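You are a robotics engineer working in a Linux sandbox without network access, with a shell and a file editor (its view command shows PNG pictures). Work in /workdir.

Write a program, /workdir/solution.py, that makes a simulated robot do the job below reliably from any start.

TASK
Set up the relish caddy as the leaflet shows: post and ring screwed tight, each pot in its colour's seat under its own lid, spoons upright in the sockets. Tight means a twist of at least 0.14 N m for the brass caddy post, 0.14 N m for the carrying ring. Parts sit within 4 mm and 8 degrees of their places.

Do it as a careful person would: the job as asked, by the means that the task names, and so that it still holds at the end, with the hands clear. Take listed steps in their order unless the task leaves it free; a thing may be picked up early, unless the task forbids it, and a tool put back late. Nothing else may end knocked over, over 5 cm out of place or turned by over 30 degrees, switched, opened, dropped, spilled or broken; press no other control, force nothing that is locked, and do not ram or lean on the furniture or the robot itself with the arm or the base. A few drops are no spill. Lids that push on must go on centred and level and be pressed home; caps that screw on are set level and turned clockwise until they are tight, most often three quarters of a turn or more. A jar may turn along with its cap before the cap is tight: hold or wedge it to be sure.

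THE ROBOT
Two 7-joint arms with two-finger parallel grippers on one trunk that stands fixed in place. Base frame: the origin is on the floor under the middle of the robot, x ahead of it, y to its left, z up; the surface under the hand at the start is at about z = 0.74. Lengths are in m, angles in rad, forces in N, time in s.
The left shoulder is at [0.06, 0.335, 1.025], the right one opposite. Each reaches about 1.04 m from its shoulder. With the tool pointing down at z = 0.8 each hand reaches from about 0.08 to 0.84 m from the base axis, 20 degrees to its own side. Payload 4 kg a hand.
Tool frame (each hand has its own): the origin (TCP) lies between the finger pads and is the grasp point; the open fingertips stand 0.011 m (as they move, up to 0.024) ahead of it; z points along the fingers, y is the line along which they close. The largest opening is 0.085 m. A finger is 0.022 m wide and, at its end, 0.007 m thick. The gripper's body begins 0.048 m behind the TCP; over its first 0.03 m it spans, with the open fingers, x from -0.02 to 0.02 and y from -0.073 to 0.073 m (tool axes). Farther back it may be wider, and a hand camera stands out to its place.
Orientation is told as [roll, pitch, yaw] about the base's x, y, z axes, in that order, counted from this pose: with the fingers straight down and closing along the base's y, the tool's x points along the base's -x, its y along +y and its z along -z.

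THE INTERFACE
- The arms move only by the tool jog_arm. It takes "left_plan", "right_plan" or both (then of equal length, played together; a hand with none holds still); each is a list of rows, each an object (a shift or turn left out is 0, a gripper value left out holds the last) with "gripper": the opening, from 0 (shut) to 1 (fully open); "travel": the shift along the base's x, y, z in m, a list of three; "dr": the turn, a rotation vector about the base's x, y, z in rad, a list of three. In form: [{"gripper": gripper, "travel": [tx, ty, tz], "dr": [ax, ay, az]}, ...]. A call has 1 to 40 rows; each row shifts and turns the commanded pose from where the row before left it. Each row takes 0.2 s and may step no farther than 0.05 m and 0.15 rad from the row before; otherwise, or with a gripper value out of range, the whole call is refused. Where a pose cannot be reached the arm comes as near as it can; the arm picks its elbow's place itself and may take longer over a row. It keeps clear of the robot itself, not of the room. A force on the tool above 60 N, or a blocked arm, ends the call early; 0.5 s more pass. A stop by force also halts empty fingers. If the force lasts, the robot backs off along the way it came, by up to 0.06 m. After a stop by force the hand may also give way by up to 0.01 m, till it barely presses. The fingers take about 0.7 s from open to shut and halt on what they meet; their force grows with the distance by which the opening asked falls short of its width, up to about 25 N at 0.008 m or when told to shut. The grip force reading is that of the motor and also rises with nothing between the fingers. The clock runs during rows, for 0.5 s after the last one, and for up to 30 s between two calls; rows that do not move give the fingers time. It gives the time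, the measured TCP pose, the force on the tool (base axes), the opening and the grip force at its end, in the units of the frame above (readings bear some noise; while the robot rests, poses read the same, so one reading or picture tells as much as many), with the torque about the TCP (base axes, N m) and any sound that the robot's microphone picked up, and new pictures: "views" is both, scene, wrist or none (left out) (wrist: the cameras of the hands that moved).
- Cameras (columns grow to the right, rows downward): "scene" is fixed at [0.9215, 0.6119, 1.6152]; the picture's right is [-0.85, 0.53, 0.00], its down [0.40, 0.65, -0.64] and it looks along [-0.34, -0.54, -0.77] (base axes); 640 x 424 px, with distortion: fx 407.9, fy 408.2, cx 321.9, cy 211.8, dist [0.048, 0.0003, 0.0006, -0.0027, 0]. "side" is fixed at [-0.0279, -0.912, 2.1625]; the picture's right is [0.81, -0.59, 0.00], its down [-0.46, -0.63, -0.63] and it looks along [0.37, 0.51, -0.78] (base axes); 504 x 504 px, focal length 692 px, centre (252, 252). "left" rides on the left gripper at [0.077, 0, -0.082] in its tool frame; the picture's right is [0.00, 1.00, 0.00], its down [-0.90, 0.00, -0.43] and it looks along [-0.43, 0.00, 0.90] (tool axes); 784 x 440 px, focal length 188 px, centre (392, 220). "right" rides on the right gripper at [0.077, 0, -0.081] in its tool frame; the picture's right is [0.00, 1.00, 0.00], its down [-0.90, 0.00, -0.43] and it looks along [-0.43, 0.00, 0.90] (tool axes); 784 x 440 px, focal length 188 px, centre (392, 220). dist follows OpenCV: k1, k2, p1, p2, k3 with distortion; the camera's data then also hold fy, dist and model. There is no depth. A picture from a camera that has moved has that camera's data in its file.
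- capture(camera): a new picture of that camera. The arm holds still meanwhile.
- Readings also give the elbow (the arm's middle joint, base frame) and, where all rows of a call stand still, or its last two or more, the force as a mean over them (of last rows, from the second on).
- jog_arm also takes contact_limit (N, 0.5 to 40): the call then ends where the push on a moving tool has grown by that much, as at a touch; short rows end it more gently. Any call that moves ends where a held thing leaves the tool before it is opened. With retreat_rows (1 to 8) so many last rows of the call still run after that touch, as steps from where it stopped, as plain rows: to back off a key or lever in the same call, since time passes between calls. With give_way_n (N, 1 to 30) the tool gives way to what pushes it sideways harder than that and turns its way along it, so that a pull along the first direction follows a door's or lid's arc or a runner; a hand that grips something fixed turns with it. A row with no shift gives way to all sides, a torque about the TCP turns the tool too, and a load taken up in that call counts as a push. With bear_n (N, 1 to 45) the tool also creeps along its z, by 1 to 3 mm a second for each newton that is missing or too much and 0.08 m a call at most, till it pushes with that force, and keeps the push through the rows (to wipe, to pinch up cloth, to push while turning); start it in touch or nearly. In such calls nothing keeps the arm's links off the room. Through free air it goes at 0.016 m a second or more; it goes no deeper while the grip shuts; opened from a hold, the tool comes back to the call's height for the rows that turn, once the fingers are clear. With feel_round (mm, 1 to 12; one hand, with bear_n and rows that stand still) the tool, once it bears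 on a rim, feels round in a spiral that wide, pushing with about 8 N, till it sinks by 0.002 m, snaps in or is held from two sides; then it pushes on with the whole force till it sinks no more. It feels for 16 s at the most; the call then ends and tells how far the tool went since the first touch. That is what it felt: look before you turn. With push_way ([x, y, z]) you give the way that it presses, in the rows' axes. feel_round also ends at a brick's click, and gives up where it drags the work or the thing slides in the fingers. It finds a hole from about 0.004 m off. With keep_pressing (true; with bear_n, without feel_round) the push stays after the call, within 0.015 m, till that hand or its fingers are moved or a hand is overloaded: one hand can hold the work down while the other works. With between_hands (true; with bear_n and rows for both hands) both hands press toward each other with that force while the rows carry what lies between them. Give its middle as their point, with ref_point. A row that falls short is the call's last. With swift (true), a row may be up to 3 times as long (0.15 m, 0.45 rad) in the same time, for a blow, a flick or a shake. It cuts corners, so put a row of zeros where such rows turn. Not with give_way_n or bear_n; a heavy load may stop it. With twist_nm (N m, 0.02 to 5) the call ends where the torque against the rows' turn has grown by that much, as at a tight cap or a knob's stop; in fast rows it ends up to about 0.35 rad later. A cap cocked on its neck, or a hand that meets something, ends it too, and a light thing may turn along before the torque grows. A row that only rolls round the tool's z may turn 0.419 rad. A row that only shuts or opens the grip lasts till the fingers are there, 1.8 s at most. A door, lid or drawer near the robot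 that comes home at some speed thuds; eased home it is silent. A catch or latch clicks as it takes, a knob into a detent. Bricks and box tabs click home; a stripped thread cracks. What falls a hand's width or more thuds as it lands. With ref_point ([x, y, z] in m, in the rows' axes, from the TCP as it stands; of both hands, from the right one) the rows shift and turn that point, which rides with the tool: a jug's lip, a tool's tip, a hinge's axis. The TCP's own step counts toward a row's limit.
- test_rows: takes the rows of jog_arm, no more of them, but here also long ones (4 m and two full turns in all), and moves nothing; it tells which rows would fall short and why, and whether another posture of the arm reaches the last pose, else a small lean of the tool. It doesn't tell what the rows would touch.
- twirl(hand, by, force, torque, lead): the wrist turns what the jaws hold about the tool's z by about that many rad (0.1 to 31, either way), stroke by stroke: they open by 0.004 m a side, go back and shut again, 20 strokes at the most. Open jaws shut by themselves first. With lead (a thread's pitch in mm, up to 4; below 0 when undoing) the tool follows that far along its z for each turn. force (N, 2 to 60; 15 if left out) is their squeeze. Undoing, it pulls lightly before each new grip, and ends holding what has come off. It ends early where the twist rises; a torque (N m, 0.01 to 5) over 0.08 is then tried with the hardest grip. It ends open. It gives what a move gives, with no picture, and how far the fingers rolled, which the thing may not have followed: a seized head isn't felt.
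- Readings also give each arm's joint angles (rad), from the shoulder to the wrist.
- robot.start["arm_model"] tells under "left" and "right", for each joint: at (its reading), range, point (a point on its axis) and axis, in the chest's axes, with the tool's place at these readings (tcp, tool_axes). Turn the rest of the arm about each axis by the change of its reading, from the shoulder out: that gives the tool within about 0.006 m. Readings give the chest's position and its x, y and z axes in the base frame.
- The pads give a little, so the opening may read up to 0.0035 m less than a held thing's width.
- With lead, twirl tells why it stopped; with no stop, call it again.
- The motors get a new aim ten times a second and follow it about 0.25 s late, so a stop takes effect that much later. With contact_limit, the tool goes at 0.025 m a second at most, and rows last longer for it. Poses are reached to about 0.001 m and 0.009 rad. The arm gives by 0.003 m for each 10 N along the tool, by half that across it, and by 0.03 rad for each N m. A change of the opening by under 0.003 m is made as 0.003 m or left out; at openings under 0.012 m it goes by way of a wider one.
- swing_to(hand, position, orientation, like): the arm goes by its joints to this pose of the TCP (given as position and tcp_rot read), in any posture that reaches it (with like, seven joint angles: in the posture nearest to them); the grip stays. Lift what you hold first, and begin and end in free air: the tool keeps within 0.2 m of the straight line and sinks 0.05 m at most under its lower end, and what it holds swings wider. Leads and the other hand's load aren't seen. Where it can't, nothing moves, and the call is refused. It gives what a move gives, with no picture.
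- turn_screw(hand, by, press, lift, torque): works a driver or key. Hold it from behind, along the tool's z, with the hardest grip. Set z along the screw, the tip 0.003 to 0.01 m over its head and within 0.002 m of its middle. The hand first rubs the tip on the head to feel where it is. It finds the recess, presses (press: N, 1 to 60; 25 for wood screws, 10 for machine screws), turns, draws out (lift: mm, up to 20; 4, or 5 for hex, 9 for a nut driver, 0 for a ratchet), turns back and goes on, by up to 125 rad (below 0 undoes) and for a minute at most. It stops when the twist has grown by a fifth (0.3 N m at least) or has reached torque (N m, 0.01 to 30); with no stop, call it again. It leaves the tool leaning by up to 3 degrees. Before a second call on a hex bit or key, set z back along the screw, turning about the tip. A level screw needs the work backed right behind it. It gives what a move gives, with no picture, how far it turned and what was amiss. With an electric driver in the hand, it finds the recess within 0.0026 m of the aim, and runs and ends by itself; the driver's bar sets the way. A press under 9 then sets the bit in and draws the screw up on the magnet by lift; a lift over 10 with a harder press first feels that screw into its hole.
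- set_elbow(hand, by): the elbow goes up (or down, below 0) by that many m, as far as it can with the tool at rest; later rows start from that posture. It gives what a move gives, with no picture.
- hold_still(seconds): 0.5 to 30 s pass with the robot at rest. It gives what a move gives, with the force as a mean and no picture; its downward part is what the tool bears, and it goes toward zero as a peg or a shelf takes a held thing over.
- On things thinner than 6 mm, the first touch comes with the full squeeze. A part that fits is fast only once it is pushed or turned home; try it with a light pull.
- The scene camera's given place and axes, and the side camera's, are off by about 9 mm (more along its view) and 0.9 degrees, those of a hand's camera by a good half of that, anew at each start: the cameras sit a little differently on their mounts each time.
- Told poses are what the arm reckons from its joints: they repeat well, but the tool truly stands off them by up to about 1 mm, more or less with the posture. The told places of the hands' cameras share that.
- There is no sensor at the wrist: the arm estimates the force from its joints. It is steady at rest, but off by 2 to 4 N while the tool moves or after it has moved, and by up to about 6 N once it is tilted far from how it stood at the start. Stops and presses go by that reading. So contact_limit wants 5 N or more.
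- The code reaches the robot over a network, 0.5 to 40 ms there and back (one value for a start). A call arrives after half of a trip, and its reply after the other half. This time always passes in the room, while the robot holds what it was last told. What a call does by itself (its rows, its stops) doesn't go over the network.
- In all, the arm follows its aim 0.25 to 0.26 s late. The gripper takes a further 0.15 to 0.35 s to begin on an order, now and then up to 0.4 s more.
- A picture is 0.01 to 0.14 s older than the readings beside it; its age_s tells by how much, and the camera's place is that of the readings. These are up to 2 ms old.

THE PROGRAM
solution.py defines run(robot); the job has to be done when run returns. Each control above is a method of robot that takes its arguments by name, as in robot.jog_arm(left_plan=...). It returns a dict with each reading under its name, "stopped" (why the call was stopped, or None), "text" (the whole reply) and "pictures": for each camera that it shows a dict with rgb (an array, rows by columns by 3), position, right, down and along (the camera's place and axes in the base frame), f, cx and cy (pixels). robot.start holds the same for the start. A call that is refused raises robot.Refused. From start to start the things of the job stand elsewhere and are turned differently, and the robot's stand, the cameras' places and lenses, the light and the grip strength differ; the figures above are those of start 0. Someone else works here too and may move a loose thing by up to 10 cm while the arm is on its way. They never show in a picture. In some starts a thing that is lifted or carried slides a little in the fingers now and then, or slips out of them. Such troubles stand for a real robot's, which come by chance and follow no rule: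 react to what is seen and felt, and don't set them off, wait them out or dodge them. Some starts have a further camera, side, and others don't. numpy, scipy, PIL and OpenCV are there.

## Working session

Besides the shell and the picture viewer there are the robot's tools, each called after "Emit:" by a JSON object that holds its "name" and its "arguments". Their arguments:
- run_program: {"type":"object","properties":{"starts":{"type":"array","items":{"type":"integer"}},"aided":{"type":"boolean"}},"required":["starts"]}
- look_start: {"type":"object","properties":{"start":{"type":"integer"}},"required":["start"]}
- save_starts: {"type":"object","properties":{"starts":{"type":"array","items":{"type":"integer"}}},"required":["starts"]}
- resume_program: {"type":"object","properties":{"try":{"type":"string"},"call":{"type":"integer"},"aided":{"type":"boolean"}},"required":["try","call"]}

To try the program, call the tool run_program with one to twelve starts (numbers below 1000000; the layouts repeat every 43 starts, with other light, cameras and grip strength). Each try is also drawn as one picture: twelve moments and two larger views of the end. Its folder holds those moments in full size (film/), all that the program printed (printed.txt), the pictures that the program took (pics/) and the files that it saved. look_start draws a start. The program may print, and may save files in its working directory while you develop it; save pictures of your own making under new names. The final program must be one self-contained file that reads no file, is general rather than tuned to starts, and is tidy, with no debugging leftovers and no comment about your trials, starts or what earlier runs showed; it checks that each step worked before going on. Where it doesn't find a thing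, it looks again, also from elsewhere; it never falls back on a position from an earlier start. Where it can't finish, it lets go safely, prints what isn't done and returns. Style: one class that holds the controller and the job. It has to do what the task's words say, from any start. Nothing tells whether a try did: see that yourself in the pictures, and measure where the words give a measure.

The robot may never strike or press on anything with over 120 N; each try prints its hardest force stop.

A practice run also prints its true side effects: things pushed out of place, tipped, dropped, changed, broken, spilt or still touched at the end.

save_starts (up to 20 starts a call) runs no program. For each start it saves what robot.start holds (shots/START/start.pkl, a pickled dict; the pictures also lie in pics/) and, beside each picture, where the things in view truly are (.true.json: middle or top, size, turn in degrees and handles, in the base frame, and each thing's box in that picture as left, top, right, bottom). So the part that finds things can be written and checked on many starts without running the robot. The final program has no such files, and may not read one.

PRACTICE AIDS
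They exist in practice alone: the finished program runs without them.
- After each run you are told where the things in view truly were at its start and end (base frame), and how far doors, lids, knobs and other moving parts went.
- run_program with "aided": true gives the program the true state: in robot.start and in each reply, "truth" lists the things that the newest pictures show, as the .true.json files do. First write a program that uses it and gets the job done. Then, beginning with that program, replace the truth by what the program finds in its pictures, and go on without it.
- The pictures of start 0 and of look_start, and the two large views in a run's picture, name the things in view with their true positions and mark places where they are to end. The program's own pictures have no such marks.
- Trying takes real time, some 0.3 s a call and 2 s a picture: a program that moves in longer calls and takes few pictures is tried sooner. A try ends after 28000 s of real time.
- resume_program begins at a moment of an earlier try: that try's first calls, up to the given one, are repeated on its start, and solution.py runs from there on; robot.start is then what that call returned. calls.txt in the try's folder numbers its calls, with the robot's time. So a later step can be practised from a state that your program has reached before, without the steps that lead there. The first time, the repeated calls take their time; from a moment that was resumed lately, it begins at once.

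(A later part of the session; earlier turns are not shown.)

```bash
cd /workdir; sed -n 720,1022p tmp/job.py
```

```text
        if part.kind in (POT, LID):
            return self.facing(part.berth)
        return self.front() + 20 if part.kind is SPOON else 40 if part is self.turntable else 290

    def line_up(self, view):
        """Shifts a view by the little that it differs from the one in which the turntable was measured."""
        view.mount = Record(**vars(view.mount))
        fit([self.turntable], [view], [0] * 6, self.known(), mount_slack=[0.002] * 3 + [0.003] * 3)
        return view

    def measure_place(self, part, own, across):
        """Measures what the part is to go on, and tells whether it was seen."""
        table = self.turntable
        if part is table:
            return self.still_there(self.foot, across)
        if not self.track([own], table) and not self.seek([own, across], table, table.p[:2], (0.12, 0.12)):
            return False
        self.line_up(across)
        if part.kind in (RING, LID):
            self.track([own, across], self.carrier(part), 0.002)
        return True

    def set_in(self, part):
        """Lines the held part up over its place and lowers it. Tells whether it went all the way in."""
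        sort, hand = part.kind, part.kind.hand
        for nudge in NUDGES:
            yaw = self.heading_for(part)
            planned, R = self.carrying_pose(hand, self.place_of(part) + (sort.lead + 0.024) * UP, yaw)
            if not (self.travel(hand, planned, R) and self.holding(hand)):
                return False
            across = self.look_across(OTHER[hand], self.place_of(part) + (0.024 + sort.top / 2) * UP)
            own = self.look(hand)
            if not (self.holding(hand) and self.measure_place(part, own, across)):
                return False
            slid = self.measure_load(hand, [own, across])
            mouth = self.place_of(part) + (sort.lead + 0.004) * UP + spin(yaw) @ [*nudge, 0] * 1e-3
            p, R = self.carrying_pose(hand, mouth, yaw)
            if np.linalg.norm((p - planned)[:2]) > 0.012 or slid > 0.009:
                self.rest(OTHER[hand])
                continue
            if self.move(hand, p, R, 0.005, contact_limit=7):
                for _ in range(3):
                    error = (mouth - part.p) * [1, 1, 0]
                    if np.linalg.norm(error) < 0.0004:
                        break
                    self.shift(hand, 0.6 * error)
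                self.shift(hand, -(sort.lead + 0.008) * UP, step=0.003, contact_limit=7)
            if not self.holding(hand):
                return False
            if part.p[2] < TABLE + sort.seat + 0.0025:
                part.p, part.mounted = self.place_of(part), True
                return True
            self.move(hand, at_height(self.aim[hand][0], planned[2]), step=0.01)
        return False

    def sits_right(self, part, views):
        """Tells whether the views show the part in its place. A spoon may lean, and mirrors the colours round it."""
        slack = [0.003, 0.003, 0.003, 0.04, 0.04, 0.2 * bool(part.kind.period)]
        leans = [np.zeros(3)] + [0.06 * way(heading) for heading in range(0, 360, 60) if part.kind is SPOON]
        poses = [(self.place_of(part), turn(lean) @ aligning(part.R[:, 2], UP) @ part.R) for lean in leans]
        match = self.best_match(part, views, poses, lattice(0.002, 0.001), slack, 3)
        self.report(part, match)
        if not match.score.merit:
            return False
        evidence = match.score.edges if part.kind is SPOON else match.score.merit
        return evidence > 0.75 * part.kind.least and self.in_place(part, part.berth, match)

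    def look_round(self, point):
        """Views of a point on the caddy from both sides and from above, lined up with each other."""
        views = []
        for hand in 'right', 'left':
            self.rest(OTHER[hand])
            views.append(self.look_across(hand, point + 0.04 * way(130 * SIDE[hand]) + 0.03 * UP))
        views += self.look_over('left', point, 0.2)
        if not self.track(views[-2:], self.turntable):
            self.find_again(self.turntable)
        self.rest('left')
        return [self.line_up(view) for view in views]

    def confirm(self, part):
        """Checks with both cameras that a released part sits in its place."""
        hand = part.kind.hand
        own = self.look(hand)
        across = self.look_across(OTHER[hand], self.place_of(part) + (0.024 + part.kind.top / 2) * UP)
        self.rest(OTHER[hand])
        self.track([own], self.turntable)
        return self.sits_right(part, [own, self.line_up(across)]) or self.sits_right(part, self.look_round(middle(part)))

    def install(self, part):
        """Brings a part to its place, from wherever it stands or falls on the way."""
        hand = part.kind.hand
        for _ in range(9):
            if not part.fallen or np.linalg.norm((middle(part) - self.foot.p)[:2]) > 0.16:
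                self.make_way(part)
            if part.fallen or self.choose_grasp(part) is None:
                self.gather(part)
            elif self.pick(part) and not self.lift(hand):
                self.drop_everything()
            if self.holding(hand) and self.set_in(part):
                if part.kind in (POST, RING):
                    self.screw(part)
                self.release(hand, part)
                part.done = self.confirm(part)
            if not part.done:
                self.drop_everything()
                part.mounted = False
                self.find_again(part)
                part.done = part.mounted and part.tight == (part.kind in (POST, RING))
                if part.tight and not part.done:
                    break
            if part.done:
                return
        raise RuntimeError(f'the {part.name} does not go into its place')

    def drop_everything(self):
        """Puts down what a hand still holds, with the other hand out of the way."""
        for hand in SHOULDER:
            if self.holding(hand):
                self.rest(OTHER[hand])
                self.put_down(hand, self.load[hand].part.kind is not SPOON)
            self.load[hand] = None

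    # The stand

    def settle_foot(self):
        """Measures the foot from above, and draws it nearer if the ring could not be turned over it."""
        foot = self.foot
        foot.mounted = False
        for _ in range(5):
            tilt = 0 if within_reach('left', at_height(foot.p, 0.86), attitude(40)) else 15
            view = self.look_from('left', at_height(foot.p, 0.86), attitude(40, tilt))
            if not self.track([view], foot):
                self.find_again(foot)
                continue
            goal = foot.p.copy()
            while not within_reach('left', at_height(goal, 0.955), attitude(40)) and goal[0] > 0.5:
                goal[0] -= 0.002
            if goal[0] == foot.p[0]:
                foot.mounted = foot.done = True
                return
            if self.pick(foot):
                self.shift('left', 0.004 * UP)
                self.shift('left', (goal - foot.p) * [1, 1, 0] - [0.004, 0, 0], step=0.005)
                self.shift('left', -0.007 * UP, step=0.002, contact_limit=12)
                foot.p = at_height(foot.p, TABLE)
                self.release('left', foot)
        raise RuntimeError('the foot could not be set within reach')

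    def tight(self):
        """Tries the thread with the twist asked for. The fingers end open."""
        reply = self.robot.twirl(hand='left', by=0.8, force=40, torque=TWIST, lead=1e3 * PITCH)
        self.note('left', reply, True)
        return 'rose to the torque' in reply['text']

    def screw(self, part):
        """Turns the held part down its thread, stroke by stroke, till it is tight."""
        sort, hand, turned = part.kind, 'left', 0.0
        self.rest('right')
        axis = self.aim[hand][0] + self.aim[hand][1] @ self.load[hand].p
        self.load[hand] = None
        while turned < 360 * (THREAD_TURNS + 3):
            (p, R), yaw = self.aim[hand], yaw_of(hand, self.aim[hand][1])
            stroke = yaw - 50
            if turned < 360 * THREAD_TURNS - 5:
                stroke = min(stroke, 360 * THREAD_TURNS - turned)
            angles = np.linspace(0, stroke, int(stroke / 8.3) + 2)[1:]
            poses = [(axis + spin(-a) @ (p - axis) - UP * PITCH * a / 360, spin(-a) @ R) for a in angles]
            free = self.follow(hand, poses, twist_nm=0.4)
            turned += yaw - yaw_of(hand, self.aim[hand][1])
            axis[2] = TABLE + sort.seat - PITCH * min(turned / 360, THREAD_TURNS)
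            part.tight = bool(turned > 360 * THREAD_TURNS - 5 or not free) and self.tight()
            yaw = yaw_of(hand, self.aim[hand][1])
            part.p, part.R = axis.copy(), spin(yaw)
            if part.tight:
                return
            self.grip(hand, 0.056 if sort is RING else 0.038)
            self.move(hand, *grasp_pose(part, 290 - (290 - yaw) % sort.period if sort.period else 290, 0))
            self.grip(hand, 0)
            if abs(self.opening(hand) - sort.width) > 0.0035:
                break
        self.release(hand, part)
        raise RuntimeError(f'the {part.name} does not get tight')

    # The load

    def front(self):
        """The heading at which the right hand works best on the turntable."""
        return bearing(self.turntable.p - SHOULDER['right']) - 15

    def facing(self, berth):
        """The heading from a place on the turntable toward its middle."""
        return self.front() + wrap(bearing(-self.turntable.R @ berth) - self.front())

    def cage_pose(self, heading, z):
        """The right hand's pose with its fingertips on both sides of the socket that faces the heading."""
        R = attitude((heading + self.front()) / 2, 30)
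        socket = at_height(self.turntable.p, z) - SOCKET_RADIUS * way(heading)
        return socket - R[:, 2] * (reach_of_tips(0.018) - 0.004), R

    def empty_sockets(self):
        berths = [SOCKET_RADIUS * way(90 * k) for k in range(4)]
        return [berth for berth in berths if not any(s.mounted and np.allclose(s.berth, berth) for s in self.spoons)]

    def watch_turntable(self):
        """Measures the turntable from the front."""
        place = at_height(self.turntable.p, 0.885) - 0.075 * way(self.front())
        if not self.track([self.look_from('right', place, attitude(self.front(), 20))], self.turntable):
            self.find_again(self.turntable)

    def present(self, berth, heading, tolerance):
        """Turns the turntable, by an empty socket between the fingers, till a place on it faces the heading."""
        hand, low = 'right', TABLE + 0.043
        for _ in range(6):
            needed = wrap(heading - self.facing(berth))
            if abs(needed) < tolerance:
                return
            front = self.front()
            start = min((self.facing(socket) for socket in self.empty_sockets()),
                        key=lambda a: abs(a + np.clip(needed, -100, 100) / 2 - front))
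            end = np.clip(start + needed, front - 55, front + 55)
            self.travel(hand, *self.cage_pose(start, low + 0.045), 0.026)
            if self.move(hand, *self.cage_pose(start, low), 0.005, contact_limit=8):
                self.grip(hand, 0.018)
                arc = np.linspace(start, end, int(abs(end - start) / 6) + 2)[1:]
                self.follow(hand, [self.cage_pose(a, low) for a in arc])
                self.grip(hand, 0.026)
                moved = Record(p=self.turntable.p, R=spin(end - start) @ self.turntable.R, score=Record(merit=1.0))
                self.adopt(self.turntable, moved)
            self.shift(hand, -0.06 * self.aim[hand][1][:, 2], step=0.015)
            self.watch_turntable()
        raise RuntimeError('the turntable does not turn as it should')

    # The job

    def make_way(self, part):
        """Gets the place of a part ready for it."""
        self.rest(OTHER[part.kind.hand])
        if part is self.turntable:
            self.settle_foot()
        elif part.kind in (POT, LID):
            self.present(part.berth, self.front(), 12)
        elif part.kind is SPOON:
            heading = self.front() + 45
            part.berth = min(self.empty_sockets(), key=lambda berth: (heading + 20 - self.facing(berth)) % 360)
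            self.present(part.berth, heading, 10)

    def prepare(self):
        """Finds all the parts and calibrates both hand cameras."""
        for hand in SHOULDER:
            self.take_up_posture(hand)
        self.rest('left')
        views = self.get_to_know('right', self.pots + self.lids, self.pots + self.lids, [
            ([0, 0, 0.145], -170, 0), ([0, 0, 0.145], -85, 0), ([0, 0, 0.145], 0, 0),
            ([0.03, 0, 0.12], 25, 30), ([0.11, -0.06, 0.15], 0, 30), ([0.11, 0.06, 0.15], 0, 30)])
        self.find_spoons(views[-2:])
        self.rest('right')
        self.get_to_know('left', self.parts[:4], [self.turntable], [
            ([0, 0, 0.135], 280, 0), ([0, 0, 0.135], 195, 0), ([0, 0, 0.135], 110, 0), ([0.03, -0.08, 0.145], 25, 0)])

    def assemble(self):
        """Installs what is not yet in place, in the leaflet's order; of like parts the nearest goes first."""
        for group in [self.turntable], [self.post], [self.ring], self.pots, self.lids, self.spoons:
            while not all(part.done for part in group):
                waiting = [part for part in group if not part.done]
                self.install(min(waiting, key=lambda part: np.linalg.norm(part.p - self.foot.p)))

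    def inspect(self):
        """Tells whether the whole load still sits in its place; a lid that does so vouches for its pot."""
        views = self.look_round(at_height(self.turntable.p, 0.84))
        for part in self.spoons + self.lids + self.pots:
            if part.kind is POT and self.lids[self.pots.index(part)].done:
                continue
            if not (self.sits_right(part, views) or self.sits_right(part, self.look_round(middle(part)))):
                part.mounted = False
                self.find_again(part)
                part.done = part.mounted
        return all(part.done for part in self.parts)

    def let_go(self):
        """Puts down what is held and draws both hands back."""
        try:
            self.drop_everything()
        except (RuntimeError, self.robot.Refused) as trouble:
            print('Trouble while putting down:', trouble)
        for hand in SHOULDER:
            self.rest(hand)

    def run(self):
        try:
            self.prepare()
            for _ in range(3):
                self.assemble()
                if self.inspect():
                    break
        except (RuntimeError, self.robot.Refused) as trouble:
            print('Stopped:', trouble)
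        self.let_go()
        undone = [part.name for part in self.parts if not part.done]
        print('Not done: ' + ', '.join(undone) if undone else 'The caddy is set up.')


def run(robot):
    RelishCaddy(robot).run()
```

```bash
cd /workdir; cat tmp/vis.py
```

```text
from itertools import product
from types import SimpleNamespace as Record

import cv2
import numpy as np
from scipy.spatial.transform import Rotation

UP = np.array([0.0, 0.0, 1.0])
TABLE = 0.740
TRAY = 0.744
SEAT_RADIUS = 0.060
SOCKET_RADIUS = 0.084
RACK_HOLES = (-90, -30, 30, 90)
COLOURS = ('yellow', 'blue', 'red', 'green')
MOUNT_PLACE = np.array([0.077, 0.0, -0.081])
MOUNT_AXES = Rotation.from_euler('zyx', [90, -25.36, 0], degrees=True).as_matrix()


def turn(vector):
    return Rotation.from_rotvec(vector).as_matrix()


def spin(degrees):
    return turn(UP * np.radians(degrees))


def way(degrees):
    return spin(degrees)[:, 0]


def reach_of_tips(opening):
    """How far the fingertips stand ahead of the TCP."""
    return 0.024 - 0.0572 + np.sqrt(0.0572 ** 2 - (opening / 2 - 0.005) ** 2)


def cone(z0, r0, z1, r1, marks=0, at=(0, 0, 0), flat=1.0):
    """A solid piece round an upright axis; marks is the number of samples on each outline."""
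    return np.diag([1.0, flat, z1 - z0]), np.add(at, UP * z0), r0, r1, marks


def rod(a, b, radius):
    """A round piece from a to b in the x-z plane."""
    along = np.subtract(b, a)
    across = np.cross([0, 1, 0], along) / np.linalg.norm(along)
    return np.c_[across, [0, 1, 0], along], np.array(a), radius, radius, 1


def circle(z, radius, count=None, at=(0, 0, 0)):
    count = count or int(np.clip(radius * 1.3, 8, 56))
    angle = np.arange(count) * 2 * np.pi / count
    return np.c_[radius * np.cos(angle), radius * np.sin(angle), np.full(count, z)] + at


def model(cones, rims, tints):
    """Packs a part's solid pieces, sharp rims and coloured spots, given in mm."""
    frame, origin, r0, r1, marks = (np.array(column) for column in zip(*cones))
    ends = [circle(z, r, int(np.clip(r, 4, 24))) @ axes.T + at for axes, at, *radii, _ in cones for z, r in enumerate(radii)]
    return Record(
        skin=np.vstack(ends) * 1e-3,
        frame=frame * 1e-3, inverse=np.linalg.inv(frame * 1e-3), origin=origin * 1e-3, r0=r0, r1=r1,
        marked=np.repeat(np.arange(len(cones)), marks),
        share=np.concatenate([(np.arange(n) + 0.5) / max(n, 1) for n in marks]),
        rim=np.vstack(rims) * 1e-3,
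        rim_way=np.vstack([np.roll(rim, -1, 0) - np.roll(rim, 1, 0) for rim in rims]),
        tints=[(name, np.array(spots) * 1e-3) for name, spots in tints])


def foot_model():
    return model(
        [cone(0, 68.5, 7.7, 69.6), cone(7.7, 69, 13.5, 24), cone(13.5, 24, 20.3, 22), cone(20.3, 6.6, 55.5, 6.6, 10),
         cone(55.5, 2.4, 66, 2.4, 4)],
        [circle(0, 68.5), circle(7.7, 69.6), circle(20.3, 22, 12), circle(55.5, 6.6)],
        [('grey', np.vstack([circle(8, 60, 12), circle(10, 36, 6)]))])


def turntable_model():
    cones = [cone(0, 97.4, 7.7, 97.7), cone(7.7, 14, 35, 14, 4)]
    rims = [circle(0.5, 97.4), circle(7.7, 97.7), circle(35, 14), circle(35, 7)]
    tints = []
    for k, colour in enumerate(COLOURS):
        seat, socket = 1e3 * SEAT_RADIUS * way(45 + 90 * k), 1e3 * SOCKET_RADIUS * way(90 * k)
        cones += [cone(7.7, 29, 17.6, 29.6, at=seat), cone(7.7, 7, 29.7, 7, 4, socket)]
        rims += [circle(8, 29, 24, seat), circle(17.6, 29.6, 24, seat), circle(17.6, 26.1, 16, seat),
                 circle(29.7, 7, 10, socket), circle(29.7, 3.8, 8, socket)]
        tints.append((colour, circle(16, 17, 5, seat)))
    return model(cones, rims, tints)


def post_model():
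    return model(
        [cone(0, 10, 14.7, 10, 4), cone(14.7, 5.2, 57.8, 5.2, 10), cone(57.8, 13, 71.5, 13, 5),
         cone(71.5, 5.3, 84.7, 5.3, 3), cone(84.7, 2.5, 94, 2.5, 3)],
        [circle(0.7, 10), circle(14.7, 10), circle(57.8, 13), circle(71.5, 13), circle(84.7, 5.3)],
        [('yellow', np.vstack([circle(7, 6, 4), circle(63, 8, 4), np.outer([25, 35, 45, 78], UP)]))])


def ring_model():
    loop = circle(0, 19.1, 24)[:, [0, 2, 1]] + 33.8 * UP
    return model(
        [cone(0, 7.8, 13, 7.8, 4)] + [rod(a, b, 2.8) for a, b in zip(loop, np.roll(loop, -1, 0))],
        [circle(0.4, 7.8), circle(13, 7.8)],
        [('yellow', np.vstack([circle(6, 4, 4), loop[::2]]))])


def pot_model(colour):
    return model(
        [cone(0, 24, 2.3, 25), cone(2.3, 25.3, 45, 24.9, 9), cone(45, 24.9, 55, 23.2)],
        [circle(2.3, 25), circle(55, 23.2), circle(55, 18.8)],
        [(colour, np.vstack([circle(46, 21, 10), circle(15, 16, 4)]))])


def lid_model(colour):
    return model(
        [cone(0, 18.5, 6.6, 18.5), cone(6.6, 24.8, 10, 24.7), cone(10, 24.7, 15, 7), cone(15, 7, 20, 7),
         cone(20, 8.8, 28, 8.8, 3), cone(28, 8.8, 29.6, 7.7)],
        [circle(6.6, 24.8), circle(10, 24.7), circle(29.6, 7.7)],
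        [(colour, np.vstack([circle(10, 19, 10), circle(25, 4, 3)]))])


def spoon_pieces(buried, x):
    angle = np.linspace(0.1, np.pi - 0.1, 9)
    bowl = np.c_[84.7 - 14.4 * np.cos(angle), 10.5 * np.sin(angle)]
    return ([cone(buried, 2.9, 70.3, 2.9, int(68 - buried) // 3, (x, 0, 0))]
            + [cone(*a, *b, 2, (x, -1.6, 0), 0.28) for a, b in zip(bowl, bowl[1:])])


def spoon_model(buried=0.0):
    """A spoon whose handle is out of sight up to the given height."""
    return model(spoon_pieces(buried, 0), [circle(buried + 0.3, 2.9, 12)], [('grey', np.outer([79, 84, 89], UP))])


def rack_model(spoons=()):
    """The wooden rack, with spoons at the given places along it."""
    corners = np.array([[-115, -12, 22], [115, -12, 22], [115, 12, 22], [-115, 12, 22], [-115, -12, 22]])
    rim = np.vstack([np.linspace(a, b, int(np.linalg.norm(b - a) / 5), False) for a, b in zip(corners, corners[1:])])
    cones = [cone(0, 12, 21.6, 12, at=(x, 0, 0)) for x in np.linspace(-104, 104, 19)]
    return model(cones + [piece for x in spoons for piece in spoon_pieces(22, x)], [rim],
                 [('grey', [[x, 0, z] for x in RACK_HOLES for z in (80, 88)])])


def outline(shape, eye):
    """Points and tangents of the edges that an eye would see, all in the part's frame."""
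    k = shape.marked
    local = np.einsum('nij,nj->ni', shape.inverse[k], eye - shape.origin[k])
    slope = shape.r1[k] - shape.r0[k]
    cosine = (shape.r0[k] + slope * local[:, 2]) / np.hypot(local[:, 0], local[:, 1]).clip(1e-6)
    seen = np.abs(cosine) < 0.95
    points, tangents = [shape.rim], [shape.rim_way]
    for side in (-1, 1):
        angle = np.arctan2(local[:, 1], local[:, 0]) + side * np.arccos(cosine.clip(-1, 1))
        out = np.c_[np.cos(angle), np.sin(angle), 0 * angle]
        point = out * (shape.r0[k] + slope * shape.share)[:, None] + np.outer(shape.share, UP)
        points.append((np.einsum('nij,nj->ni', shape.frame[k], point) + shape.origin[k])[seen])
        tangents.append(np.einsum('nij,nj->ni', shape.frame[k], out * slope[:, None] + UP)[seen])
    tangents = np.vstack(tangents)
    return np.vstack(points), tangents / np.linalg.norm(tangents, axis=1, keepdims=True)


def hidden(points, eye, part):
    """Which points the part hides from the eye."""
    shape = part.shape
    start = np.einsum('nij,mnj->mni', shape.inverse, ((points - part.p) @ part.R)[:, None] - shape.origin)
    ray = np.einsum('nij,nj->ni', shape.inverse, (eye - part.p) @ part.R - shape.origin) - start
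    skin = 2e-4 * np.linalg.norm(shape.inverse[:, 2], axis=1)
    ends = (np.stack([skin, 1 - skin])[:, None] - start[..., 2]) / (ray[..., 2] + 1e-12)
    first, last = ends.min(0).clip(0, 1), ends.max(0).clip(0, 1)
    nearest = -(start[..., :2] * ray[..., :2]).sum(2) / (ray[..., :2] ** 2).sum(2).clip(1e-12)
    inside = np.zeros(first.shape, bool)
    for t in (first, last, nearest.clip(first, last)):
        q = start + ray * t[..., None]
        inside |= np.hypot(q[..., 0], q[..., 1]) < shape.r0 + (shape.r1 - shape.r0) * q[..., 2] - 0.35
    return (inside & (first < last)).any(1)


def finger_hulls(opening):
    """Corner points of convex pieces that enclose the fingers, in the tool's frame."""
    tip, half = reach_of_tips(opening), opening / 2
    levels = [(tip, 0.011, half, half + 0.007), (tip - 0.035, 0.012, half, half + 0.012),
              (tip - 0.045, 0.019, half - 0.002, half + 0.029), (-0.078, 0.020, 0.004, 0.058 + 0.35 * half)]
    return [np.array([[x, side * y, z] for z, wide, inner, outer in pair for x in (-wide, wide) for y in (inner, outer)])
            for side in (-1, 1) for pair in zip(levels, levels[1:])]


def ramp(value, low, high):
    return np.clip((value - low) / (high - low), 0, 1)


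def tint_maps(image):
    """Likelihood of each paint at each pixel; the green table top serves as the colour reference."""
    log = np.log(cv2.GaussianBlur(image, (0, 0), 0.9) + 3)
    chroma = log[..., [0, 2]] - log[..., 1:2]
    upper = chroma[:240:3, ::3].reshape(-1, 2)
    upper = upper[upper[:, 0] < -0.05]
    centre = np.array([-0.2, -0.17])
    for radius in (0.25, 0.12, 0.06, 0.06):
        near = upper[np.linalg.norm(upper - centre, axis=1) < radius]
        centre = np.median(near, 0) if len(near) > 500 else centre
    red, blue = np.moveaxis(chroma - centre - [0.22, 0.08], 2, 0)
    hue, depth = np.degrees(np.arctan2(blue, red)), np.hypot(red, blue)

    def paint(middle, spread, least):
        return ramp(np.abs(hue - middle), spread + 15, spread) * ramp(depth, least, least + 0.15)

    return {'red': paint(-8, 17, 0.25), 'yellow': paint(-72, 15, 0.28), 'blue': paint(118, 30, 0.15),
            'green': paint(-128, 15, 0.27), 'grey': ramp(depth, 0.24, 0.12) * ramp(red, -0.16, -0.08)}


def edge_maps(image):
    """Strength of edges for each of eight directions of their normal."""
    dx, dy = (cv2.Scharr(image, -1, *order) / 32 for order in ((1, 0), (0, 1)))
    xx, xy, yy = (cv2.GaussianBlur((a * b).sum(2), (0, 0), 0.6) for a, b in ((dx, dx), (dx, dy), (dy, dy)))
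    size = np.sqrt(xx + yy) + 1e-3
    strength = size ** 2 / (size ** 2 + 4.5 ** 2)
    for angle in np.arange(8) * np.pi / 8:
        c, s = float(np.cos(angle)), float(np.sin(angle))
        yield strength * ((c * c * xx + 2 * c * s * xy + s * s * yy) / size ** 2).clip(0, 1) ** 3


def camera(view):
    """Place and axes of a view's camera, with the present calibration of its mount."""
    return view.p + view.R @ view.mount.p, view.R @ view.mount.R


def project(view, points):
    eye, axes = camera(view)
    q = (points - eye) @ axes
    return q[..., :2] / q[..., 2:].clip(0.01) * view.f + view.centre


def as_bytes(shares):
    return np.uint8(255.0 * np.asarray(shares))


def make_view(picture, tcp, mount):
    """Prepares a hand camera's picture, without the lowest rows, which show only the gripper."""
    image = cv2.GaussianBlur(picture['rgb'][:356].astype(np.float32), (0, 0), 0.6)
    axes = Rotation.from_matrix(np.c_[picture['right'], picture['down'], picture['along']]).as_matrix()
    edges = [as_bytes(strength) for strength in edge_maps(image)]
    return Record(
        p=tcp, R=axes @ MOUNT_AXES.T, mount=mount, f=picture['f'], centre=np.array([picture['cx'], picture['cy']]),
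        image=image, tints={name: as_bytes(tint) for name, tint in tint_maps(image).items()}, edges=np.array(edges),
        soft_edges=np.array([cv2.GaussianBlur(cv2.dilate(e, np.ones((3, 3))), (0, 0), 0.8) for e in edges]),
        blind=np.pad(np.zeros(np.subtract(image.shape[:2], 8), bool), 4, constant_values=True))


def blank_out_fingers(view, p, R, opening, margin):
    mask = np.zeros(view.blind.shape, np.uint8)
    eye, axes = camera(view)
    for hull in finger_hulls(opening):
        corners = p + hull @ R.T
        if ((corners - eye) @ axes[:, 2]).max() > 0.01:
            cv2.fillConvexPoly(mask, cv2.convexHull(np.int32(np.round(project(view, corners)))), 1)
    view.blind |= cv2.dilate(mask, np.ones((margin, margin), np.uint8)) > 0


def cells(view, pixels):
    """Row and column of the pixels; those outside the picture fall on its blind border."""
    rows, columns = view.blind.shape
    return (pixels[..., 1] + 0.5).astype(int).clip(0, rows - 1), (pixels[..., 0] + 0.5).astype(int).clip(0, columns - 1)


def uncovered(view, points, part, others):
    """Which points of a part are not hidden by any other part."""
    eye, keep = camera(view)[0], np.ones(len(points), bool)
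    for other in others:
        if other is not part:
            keep[keep] = ~hidden(points[keep], eye, other)
    return keep


def visible_edges(view, part, others=()):
    """The part's edge points that should show: in its own frame, as pixels, and their normals."""
    eye = camera(view)[0]
    local, tangents = outline(part.shape, (eye - part.p) @ part.R)
    points = part.p + local @ part.R.T
    keep = ~hidden(points, eye, part) & uncovered(view, points, part, others)
    pixels = project(view, points[keep])
    along = project(view, points[keep] + 1e-4 * tangents[keep] @ part.R.T) - pixels
    along /= np.linalg.norm(along, axis=1, keepdims=True).clip(1e-9)
    return local[keep], pixels, np.c_[along[:, 1], -along[:, 0]]


def direction_bins(normals):
    return np.round(np.arctan2(normals[:, 1], normals[:, 0]) * 8 / np.pi).astype(int) % 8


def nearest_edges(view, pixels, normals, width):
    """Offset along each normal to the likeliest edge within width pixels, and that edge's contrast."""
    steps = np.arange(-width - 1, width + 1.01, 0.25)
    line = pixels[:, None] + normals[:, None] * steps[:, None]
    profile = sum(cv2.remap(view.image, np.float32(line + side * normals[:, None, ::-1] * [-1, 1]), None,
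                            cv2.INTER_CUBIC, borderMode=cv2.BORDER_REPLICATE) for side in (-0.7, 0, 0.7)) / 3
    slope, steps = np.linalg.norm(profile[:, 4:] - profile[:, :-4], axis=2), steps[2:-2]
    peak = (slope[:, 1:-1] >= slope[:, 2:]) & (slope[:, 1:-1] > slope[:, :-2])
    merit = peak * np.sqrt(slope[:, 1:-1]) * np.exp(-(steps[1:-1] / width) ** 2)
    best = merit.argmax(1) + 1
    before, top, after = (slope[np.arange(len(best)), best + k] for k in (-1, 0, 1))
    offset = steps[best] + 0.125 * (before - after) / np.minimum(before - 2 * top + after, -1e-6)
    return np.where(peak.any(1), offset, 0), top * peak.any(1)


def edge_equations(view, part, seed, others, width, axes, pivot):
    """Misfit of the edges found near the seed's, with its change by the part's and the mount's pose."""
    local, pixels, normals = visible_edges(view, seed, others)
    shown = ~view.blind[cells(view, pixels)]
    if not shown.any():
        return np.zeros(0), np.zeros(0), np.zeros((0, 6)), np.zeros((0, 6))
    local, pixels, normals = local[shown], pixels[shown], normals[shown]
    offset, contrast = nearest_edges(view, pixels, normals, width)
    points = part.p + local @ part.R.T
    misfit = ((project(view, points) - pixels) * normals).sum(1) - offset
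    eye, frame = camera(view)
    q = (points - eye) @ frame
    slope = np.c_[normals, -(normals * q[:, :2]).sum(1) / q[:, 2]] * view.f / q[:, 2:] @ frame.T
    return (misfit, ramp(contrast, 3, 15), np.c_[slope @ axes, np.cross(points - pivot, slope) @ axes],
            -np.c_[slope @ view.R, np.cross(points - eye, slope) @ view.R])


def fit(parts, views, slack, others=(), widths=(4, 3, 2, 1.5, 1.5), about=None, mount_slack=(0,) * 6, seeds=None):
    """Moves the parts, and the camera's mount if it has slack, till their edges lie on those seen.

    slack is the expected error along and round the base's axes, or those of the pose `about`.
    seeds holds, for each view, copies of the parts as they appear in that view alone.
    """
    sigma = np.r_[np.tile(slack, len(parts)), mount_slack]
    total = np.zeros(len(sigma))
    mount = views[0].mount
    axes = about[1] if about else np.eye(3)
    for width in widths:
        misfits, weights, slopes = [], [], []
        for v, view in enumerate(views):
            for k, part in enumerate(parts):
                seed = seeds[v][k] if seeds else part
                if seed is None:
                    continue
                misfit, weight, by_part, by_mount = edge_equations(
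                    view, part, seed, () if seeds else others, width, axes, about[0] if about else part.p)
                slope = np.zeros((len(misfit), len(sigma)))
                slope[:, 6 * k:6 * k + 6], slope[:, -6:] = by_part, by_mount
                misfits.append(misfit), weights.append(weight), slopes.append(slope * sigma)
        misfit, weight, slope = np.concatenate(misfits), np.concatenate(weights), np.vstack(slopes)
        step = np.zeros(len(sigma))
        for scale in ((30, 3, 1, 0.5) if seeds else (width, width / 3, width / 5, width / 5)):
            trust = weight / (1 + ((misfit + slope @ step) / scale) ** 2)
            step = -np.linalg.solve(slope.T * trust @ slope + np.eye(len(sigma)), slope.T @ (trust * misfit) + total)
        total, seeds = total + step, None
        moves = (step * sigma).reshape(-1, 2, 3)
        for part, (shift, twist) in zip(parts, moves):
            pivot, rotation = about[0] if about else part.p, turn(axes @ twist)
            part.p, part.R = pivot + rotation @ (part.p - pivot) + axes @ shift, rotation @ part.R
        mount.p, mount.R = mount.p + moves[-1, 0], turn(moves[-1, 1]) @ mount.R


def tint_score(view, part, shifts, others=()):
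    """How well the part's colours show for each shift of it, and the share of its spots in view."""
    score, count, total = np.zeros(len(shifts)), np.zeros(len(shifts)), 0
    for name, spots in part.shape.tints:
        points = part.p + spots @ part.R.T
        where = cells(view, project(view, points + shifts[:, None]))
        shown = ~view.blind[where] & uncovered(view, points, part, others)
        score += (view.tints[name][where] * shown).sum(1) / 255
        count += shown.sum(1)
        total += len(spots)
    return (score + 0.4) / (count + 0.5), count / total


def rough_score(views, part, shifts, cover):
    """A tolerant measure of how well edges and colours agree with the views, for each shift of the part."""
    score, weight = np.zeros(len(shifts)), np.zeros(len(shifts))
    for view in views:
        local, _, normals = visible_edges(view, part, cover)
        if not len(local):
            continue
        every = slice(None, None, len(local) // 100 + 1)
        where = cells(view, project(view, part.p + local[every] @ part.R.T + shifts[:, None]))
        shown = ~view.blind[where]
        strength = (view.soft_edges[(direction_bins(normals[every]), *where)] * shown).mean(1) / 255
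        score += strength * (0.3 + tint_score(view, part, shifts)[0])
        weight += shown.mean(1)
    return score / (weight + 0.3)


def support(views, part, others=()):
    """How much of the part's edges and colours the views confirm, and the largest share of it in view."""
    sums, most = np.zeros(3), 0.0
    for view in views:
        _, pixels, normals = visible_edges(view, part, others)
        shown = ~view.blind[cells(view, pixels)]
        if shown.sum() < 8:
            continue
        share = shown.sum() / len(visible_edges(view, part)[0])
        pixels, normals = pixels[shown], normals[shown]
        offset, _ = nearest_edges(view, pixels, normals, 1.5)
        strength = view.edges[(direction_bins(normals), *cells(view, pixels + normals * offset[:, None]))]
        edges = np.mean(strength * ramp(np.abs(offset), 1.6, 0.6)) / 255
        sums += share * np.array([edges, tint_score(view, part, np.zeros((1, 3)), others)[0][0], 1])
        most = max(most, share)
    edges, tint = sums[:2] / max(sums[2], 1e-6)
    return Record(edges=edges, tint=tint, share=most, merit=edges * ramp(tint, -0.1, 0.7) * ramp(most, 0.05, 0.3))


def lowest(part):
    return part.p[2] + (part.shape.skin @ part.R[2]).min()


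def lattice(half, step, first=(1, 0, 0), second=(0, 1, 0)):
    """Shifts on a square grid in the plane of two directions."""
    ticks = np.arange(-round(half / step), round(half / step) + 1) * step
    return (ticks[:, None, None] * np.array(first) + ticks[:, None] * np.array(second)).reshape(-1, 3)


def candidates(shape, views, poses, shifts, count, cover, taken):
    """The likeliest distinct poses of a part, among the given poses with each of the shifts.

    cover holds the parts that may hide some of it, taken the places at which other parts stand.
    """
    found = []
    for p, R in poses:
        part = Record(shape=shape, p=p, R=R)
        tints, shares = np.array([tint_score(view, part, shifts[::3]) for view in views]).transpose(1, 0, 2)
        if ((tints * shares).sum(0) / shares.sum(0).clip(0.3)).max() > 0.3 or len(poses) == 1:
            score = rough_score(views, part, shifts, cover)
            for place in taken:
                score[np.linalg.norm(p + shifts - place, axis=1) < 0.015] = 0
            found.append((score.max(), p + shifts[score.argmax()], R))
    chosen = []
    for _, p, R in sorted(found, key=lambda entry: -entry[0]):
        if len(chosen) < count and all(np.linalg.norm(p - c.p) > 0.006 or np.abs(R - c.R).max() > 0.2 for c in chosen):
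            chosen.append(Record(shape=shape, p=p, R=R))
    return chosen


def distance(points, part):
    """The least distance from the points to the part."""
    shape = part.shape
    q = np.einsum('nij,mnj->mni', shape.inverse, ((points - part.p) @ part.R)[:, None] - shape.origin)
    radial = 1e-3 * (np.hypot(q[..., 0], q[..., 1]) - shape.r0 - (shape.r1 - shape.r0) * q[..., 2].clip(0, 1))
    axial = np.maximum(-q[..., 2], q[..., 2] - 1) * np.linalg.norm(shape.frame[:, :, 2], axis=1)
    return (np.hypot(radial.clip(0), axial.clip(0)) + np.maximum(radial, axial).clip(None, 0)).min()


def hand_points(opening):
    """Points on the fingers, the gripper's body and the camera, in the tool's frame."""
    points = []
    for hull in finger_hulls(opening):
        corners = hull.reshape(2, 2, 2, 3)
        corners = np.concatenate([corners, corners.mean(1, keepdims=True)], 1)
        points += [(corners[0] + t * (corners[1] - corners[0])).reshape(-1, 3) for t in np.linspace(0, 1, 5)]
    points += [circle(z, 0.045, 12) for z in (-0.085, -0.12, -0.16)]
    points += [MOUNT_PLACE + [x, y, z] for x in (-0.02, 0.015) for y in (-0.025, 0, 0.025) for z in (-0.025, 0.005)]
    points.append([[x, y, -0.048] for x in (-0.02, 0.02) for y in (-0.02, 0, 0.02)])
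    return np.vstack(points)
```

```bash
cd /workdir; cat tmp/devblock.py; cat tmp/dw.py; cat tmp/dg2.py; ls runs | tail -20
```

```text
# ---- practice-only logging ----
import pickle, time, traceback, random
TRUE = {'foot': 'caddy foot', 'turntable': 'caddy turntable', 'post': 'brass caddy post', 'ring': 'carrying ring'}
def tname(n): return TRUE.get(n) or ('relish spoon' if 'spoon' in n else n.replace(' pot', ' relish pot').replace(' lid', ' pot lid'))
def r1(v): return '[' + ' '.join('%.1f' % x for x in v) + ']'
LOG = open('log.txt', 'w')
def log(*a): print(*a, file=LOG, flush=True)
class Spy:
    def __init__(s, robot): s.r = robot; s.start = robot.start; s.Refused = robot.Refused; s.n = 0; s.truth = robot.start.get('truth'); s.pic = None; s.live = None
    def __getattr__(s, k):
        def call(**kw):
            s.n += 1
            out = getattr(s.r, k)(**kw)
            s.live = out.get('truth')
            if k == 'capture': s.truth = out.get('truth'); s.pic = out['pictures'][kw['camera']]
            elif k != 'test_rows':
                t = ' | '.join(l for l in out['text'].split('\n') if l and not l.startswith(('left_', 'right_', 'chest', 'time_s')) and 'joints allow' not in l and 'changed by as much' not in l)
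                if t: log('   |', s.n, k, t[:260])
            return out
        return call
class Dev(RelishCaddy):
    shots = property(lambda s: s.__dict__.setdefault('_f', None) or s.__dict__.update(_f=open('shots.pkl', 'wb')) or s._f)
    def err(s, part):
        T = [t for t in s.robot.truth or [] if t['name'] == tname(part.name) and 'rack' not in part.name]
        if not T or part.p is None: return ''
        c = middle(part)
        t = min(T, key=lambda t: np.linalg.norm(c - t['centre']))
        e = ' err' + r1((c - t['centre']) * 1000)
        tl = np.degrees(np.arccos(np.clip(part.R[2, 2], -1, 1)))
        if t['tilt'] or tl > .5: e += ' tilt %.1f/true %s' % (tl, t['tilt'])
        if part.kind.period and part.kind is not SPOON: e += ' dyaw %.1f' % wrap(bearing(part.R[:, 0]) - t['yaw'], part.kind.period)
        return e
    def say(s, *a): log('%d %.0fs' % (s.robot.n, s.now['time_s']), *a)
    def look(s, hand):
        v = super().look(hand); pic = dict(s.robot.pic); pic['rgb'] = cv2.imencode('.png', pic['rgb'])[1]
        pickle.dump(dict(n=s.robot.n, poses={h: (*s.pose(h), s.opening(h)) for h in SHOULDER}, loads={h: L and (L.part.name, L.p, L.R) for h, L in s.load.items()}, berths=[p.berth for p in s.parts], pic=pic, hand=hand, tcp=v.p, opening=s.opening(hand), mount=dict(vars(s.mounts[hand])), truth=s.robot.truth,
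                            parts=[(p.name, p.p, p.R, p.mounted) for p in s.parts], state=s.state()), s.shots); s.shots.flush()
        return v
    def state(s): return pickle.dumps(([dict({k: v for k, v in vars(p).items() if k not in ('shape', 'kind')}, full=p.kind is SPOON and lowest(Record(shape=p.shape, p=np.zeros(3), R=np.eye(3))) < .01) for p in s.parts], {h: vars(m) for h, m in s.mounts.items()}, s.aim, s.tray_spots))
    def adopt(s, part, match, *a):
        old = part.p; ok = super().adopt(part, match, *a); sc = match.score
        if hasattr(sc, 'edges'):
            d = '' if old is None else ' d%.1f' % (1000 * np.linalg.norm(match.p - old))
            s.say('    ', traceback.extract_stack()[-2].name, part.name, 'ok' if ok else 'NOT', '%.2f/%.2f/%.2f' % (sc.edges, sc.tint, sc.share) + d + s.err(Record(name=part.name, kind=part.kind, p=match.p, R=match.R)))
        elif not ok: s.say('     NOTHING', part.name)
        return ok
    def report(s, part, match):
        sc = match.score
        if not hasattr(sc, 'edges'): return s.say('     NOTHING', part.name)
        s.say('    ', traceback.extract_stack()[-2].name, part.name, '%.2f/%.2f/%.2f' % (sc.edges, sc.tint, sc.share), 'd' + r1(1000 * (middle(match, part.kind) - middle(part))), s.err(Record(name=part.name, kind=part.kind, p=match.p, R=match.R)))
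    states = {}
    def install(s, part):
        s.states[s.robot.n] = s.state(); pickle.dump(s.states, open('states.pkl', 'wb'))
        if UNTIL and UNTIL in part.name: raise RuntimeError('until')
        try: super().install(part)
        except RuntimeError as e:
            if not DROP or part.kind.hand == 'left': raise
            s.skipped = True; print('SKIP', e); s.say('  SKIP', e); s.drop_everything(); part.done = True
            if part.p is None: part.p = np.array([0.3, -0.6, 0.74])
            if part.kind is POT: lid = s.lids[COLOURS.index(part.name.split()[0])]; lid.done = True
    def classify(s, part):
        super().classify(part); s.say('  FOUND', part.name, r1(middle(part) * 1000), 'mounted' if part.mounted else 'fallen' if part.fallen else 'standing', 'cpu', round(time.process_time()))
        s.states[s.robot.n] = s.state(); pickle.dump(s.states, open('states.pkl', 'wb'))
    def calibrate(s, hand, parts, views):
        ok = super().calibrate(hand, parts, views); m = s.mounts[hand]
        s.say('calibrate', hand, ok, r1((m.p - MOUNT_PLACE) * 1000), np.round(np.degrees(rotation_vector(m.R @ MOUNT_AXES.T)), 2), s.err(parts[1])); return ok
    def close_on(s, hand, part, width):
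        ok = super().close_on(hand, part, width)
        if part.fallen or not ok: s.say('  GRASP', part.name, hand, ok, s.opening(hand), 'yaw %.0f tilt %.0f z %.4f' % (yaw_of(hand, s.aim[hand][1]), -np.degrees(np.arcsin(s.aim[hand][1][2, 0])), s.aim[hand][0][2]))
        return ok
    dropped = set()
    def travel(s, hand, p, R, opening=None):
        L = s.load[hand]
        if L and L.part.name not in s.dropped and any(k in L.part.name for k in DROP):
            s.dropped.add(L.part.name); s.armed = True
        return super().travel(hand, p, R, opening)
    armed = False
    def follow(s, hand, poses, opening=None, **lim):
        if s.armed and len(poses) > 4:
            s.armed = False; rnd = random.Random(str(s.aim['left'][0]) + str(s.robot.n)); k = rnd.randint(1, min(len(poses) - 1, rnd.choice([5, 36, 36]))); rows = []; p, R = s.aim[hand]
            for q, Q in poses[:k + 2]:
                rows.append({'travel': (q - p).tolist(), 'dr': rotation_vector(Q @ R.T).tolist()}); p, R = q, Q
            rows[max(0, k - 2)]['gripper'] = min(1, (s.opening(hand) + .02) / .085)
            s.note(hand, s.robot.jog_arm(**{hand + '_plan': rows}), True); s.say('  INJECT drop', s.load[hand].part.name, r1(middle(s.load[hand].part) * 1000), k, len(poses))
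            super().follow(hand, [s.aim[hand]] * 2); super().follow(hand, [s.aim[hand]], 0); return False
        ok = super().follow(hand, poses, opening, **lim); L = s.load[hand]
        if L and s.robot.live and s.opening(hand) > .002:
            T = [t for t in s.robot.live if t['name'] == tname(L.part.name)]; p, R = s.pose(hand)
            if T:
                t = min(T, key=lambda t: np.linalg.norm(p - t['centre'])); q = (t['centre'] - p) @ R * 1000
                if not hasattr(L, 'q'): L.q = q
                if np.linalg.norm(q - L.q) > 2.5: s.say('  SLID', L.part.name, r1(q - L.q), 'tilt', t['tilt'], 'at', t['centre']); L.q = q
        fn = [f.name for f in traceback.extract_stack()]
        if 'contact_limit' in lim and ('gather' in fn or 'put_down' in fn): s.say('  touch', 'free' if ok else 'stop', r1((poses[-1][0] - s.pose(hand)[0]) * 1000), 'F', s.now[hand + '_wrist_force'])
        elif 'contact_limit' in lim and (L or not ok) and not (ok and L and L.part.p[2] > TABLE + L.part.kind.seat + .005): s.say('  lower', 'free' if ok else 'stop', L and L.part is not s.foot and r1((L.part.p - s.place_of(L.part)) * 1000), 'F', s.now[hand + '_wrist_force'], 'o', s.opening(hand))
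        elif not ok and 'twist_nm' not in lim: s.say('  SHORT', hand, r1((poses[-1][0] - s.pose(hand)[0]) * 1000), s.now[hand + '_joint angles'], 'o', s.opening(hand))
        return ok
    skipped = False
    def inspect(s): return True if s.skipped else super().inspect()
    def screw(s, part):
        if not QUICK: return super().screw(part)
        s.rest('right'); s.load['left'] = None; part.tight = True; globals()['THREAD_TURNS'] = 0; RING.seat = 0.149
def _trace(name):
    f = getattr(Dev, name)
    def g(s, *a, **k):
        s.say(name, *[x.name for x in a if hasattr(x, 'name')]); return f(s, *a, **k)
    setattr(Dev, name, g)
for _n in TRACED: _trace(_n)
def restore(job, state):
    parts, mounts, job.aim, job.tray_spots = pickle.loads(state)
    for p, d in zip(job.parts, parts):
        vars(p).update(d)
        if d['full']: p.shape = spoon_model()
    if job.rack.p is not None: job.rack.shape = rack_model()
    job.mounts = {h: Record(**m) for h, m in mounts.items()}
def run(robot):
    t0 = time.time(); job = Dev(Spy(robot))
    try:
        if STATE:
            restore(job, __import__('base64').b64decode(STATE[1])); job.robot.n = STATE[0]; job.prepare = lambda: None
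            job.dropped = {p.name for p in job.parts if p.fallen}
        job.run()
    except Exception: traceback.print_exc(file=__import__('sys').stdout)
    print('real', round(time.time() - t0), 'cpu', round(time.process_time()), 'MB', __import__('resource').getrusage(0).ru_maxrss // 1000)
import sys,pickle; sys.path.insert(0,'/workdir/tmp')
from clean import *
from dv import draw,sheet
import time
import dv,clean
for k in('visible_edges','cells'): setattr(dv,k,getattr(clean,k))
class FR: 
    start={'left_position':[0,0,0],'right_position':[0,0,0],'left_tcp_rot':[0,0,0],'right_tcp_rot':[0,0,0]}
TRUE = {'foot': 'caddy foot', 'turntable': 'caddy turntable', 'post': 'brass caddy post', 'ring': 'carrying ring'}
def tname(n): return TRUE.get(n) or ('relish spoon' if 'spoon' in n else n.replace(' pot', ' relish pot').replace(' lid', ' pot lid'))
def shots(run):
    f=open(f'/workdir/runs/{run}/shots.pkl','rb'); out=[]
    try:
        while True:
            x=pickle.load(f); out+=x if isinstance(x,list) else [x]
    except Exception: return {s['n']:s for s in out}
def scene(s):
    job=RelishCaddy(FR); pic=dict(s['pic']); pic['rgb']=cv2.imdecode(pic['rgb'],1)
    v=make_view(pic,s['tcp'],Record(**s['mount'])); blank_out_fingers(v,v.p,v.R,s['opening'],v.mount.margin); v.rgb=pic['rgb'][:356]; v.truth=s['truth']
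    for p,(n,q,R,m) in zip(job.parts,s['parts']):
        p.p,p.R,p.mounted=q,R,m
        if p.kind is SPOON and q is not None and q[2]>0.75: p.shape=spoon_model()
    if job.rack.p is not None: job.rack.shape=rack_model()
    for p,b in zip(job.parts,s.get('berths',())): p.berth=b
    for h,L in s.get('loads',{}).items():
        if L:
            job.load[h]=Record(part=byname(job,L[0]),p=L[1],R=L[2])
            if h!=s['hand']: blank_out_fingers(v,*s['poses'][h],3)
    if 'poses' in s: job.pose=lambda h:s['poses'][h][:2]; job.opening=lambda h:s['poses'][h][2]
    return job,v
def err(v,part,m=None):
    m=m or part; T=[t for t in v.truth if t['name']==tname(part.name)]
    if not T: return None
    c=m.p+m.R[:,2]*part.kind.top/2; t=min(T,key=lambda t:np.linalg.norm(c-t['centre']))
    return np.round(np.r_[(c-t['centre'])*1000,wrap(bearing(m.R[:,0])-t['yaw'],part.kind.period or 360)*bool(part.kind.period)],1)
def byname(job,n): return [p for p in job.parts if p.name==n][0]
import sys,re
for run in sys.argv[1:]:
    print('==',run)
    for l in open('/workdir/runs/%s/log.txt'%run):
        l=re.sub(r' +',' ',l.rstrip())
        if re.search(r'INJECT|FOUND|GRASP|SKIP|SHORT|force|touch stop|seek_fallen.*NOT|NOTHING|look_round|RESET|left the tool',l):
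            m=re.search(r'touch stop \[([^\]]*)\]',l)
            if m and max(abs(float(x)) for x in m.group(1).split())<9: continue
            l=re.sub(r' F \[.*| cpu \d+| \d+s(?= )','',l); print(l[:120])
        else:
            m=re.search(r'err\[([^\]]*)\]',l)
            if m and max(abs(float(x)) for x in m.group(1).split())>5 and int(l.split()[0])>30 and 'still_there spoon' not in l: print(re.sub(r' \d+s(?= )','',l)[:120])
016_start9
017_start2
017_start20
017_start27
017_start32
017_start9
018_start3
018_start4
018_start5
018_start7
019_start10
019_start11
019_start12
019_start13
019_start8
020_start14
020_start16
020_start18
020_start19
021_start14
```

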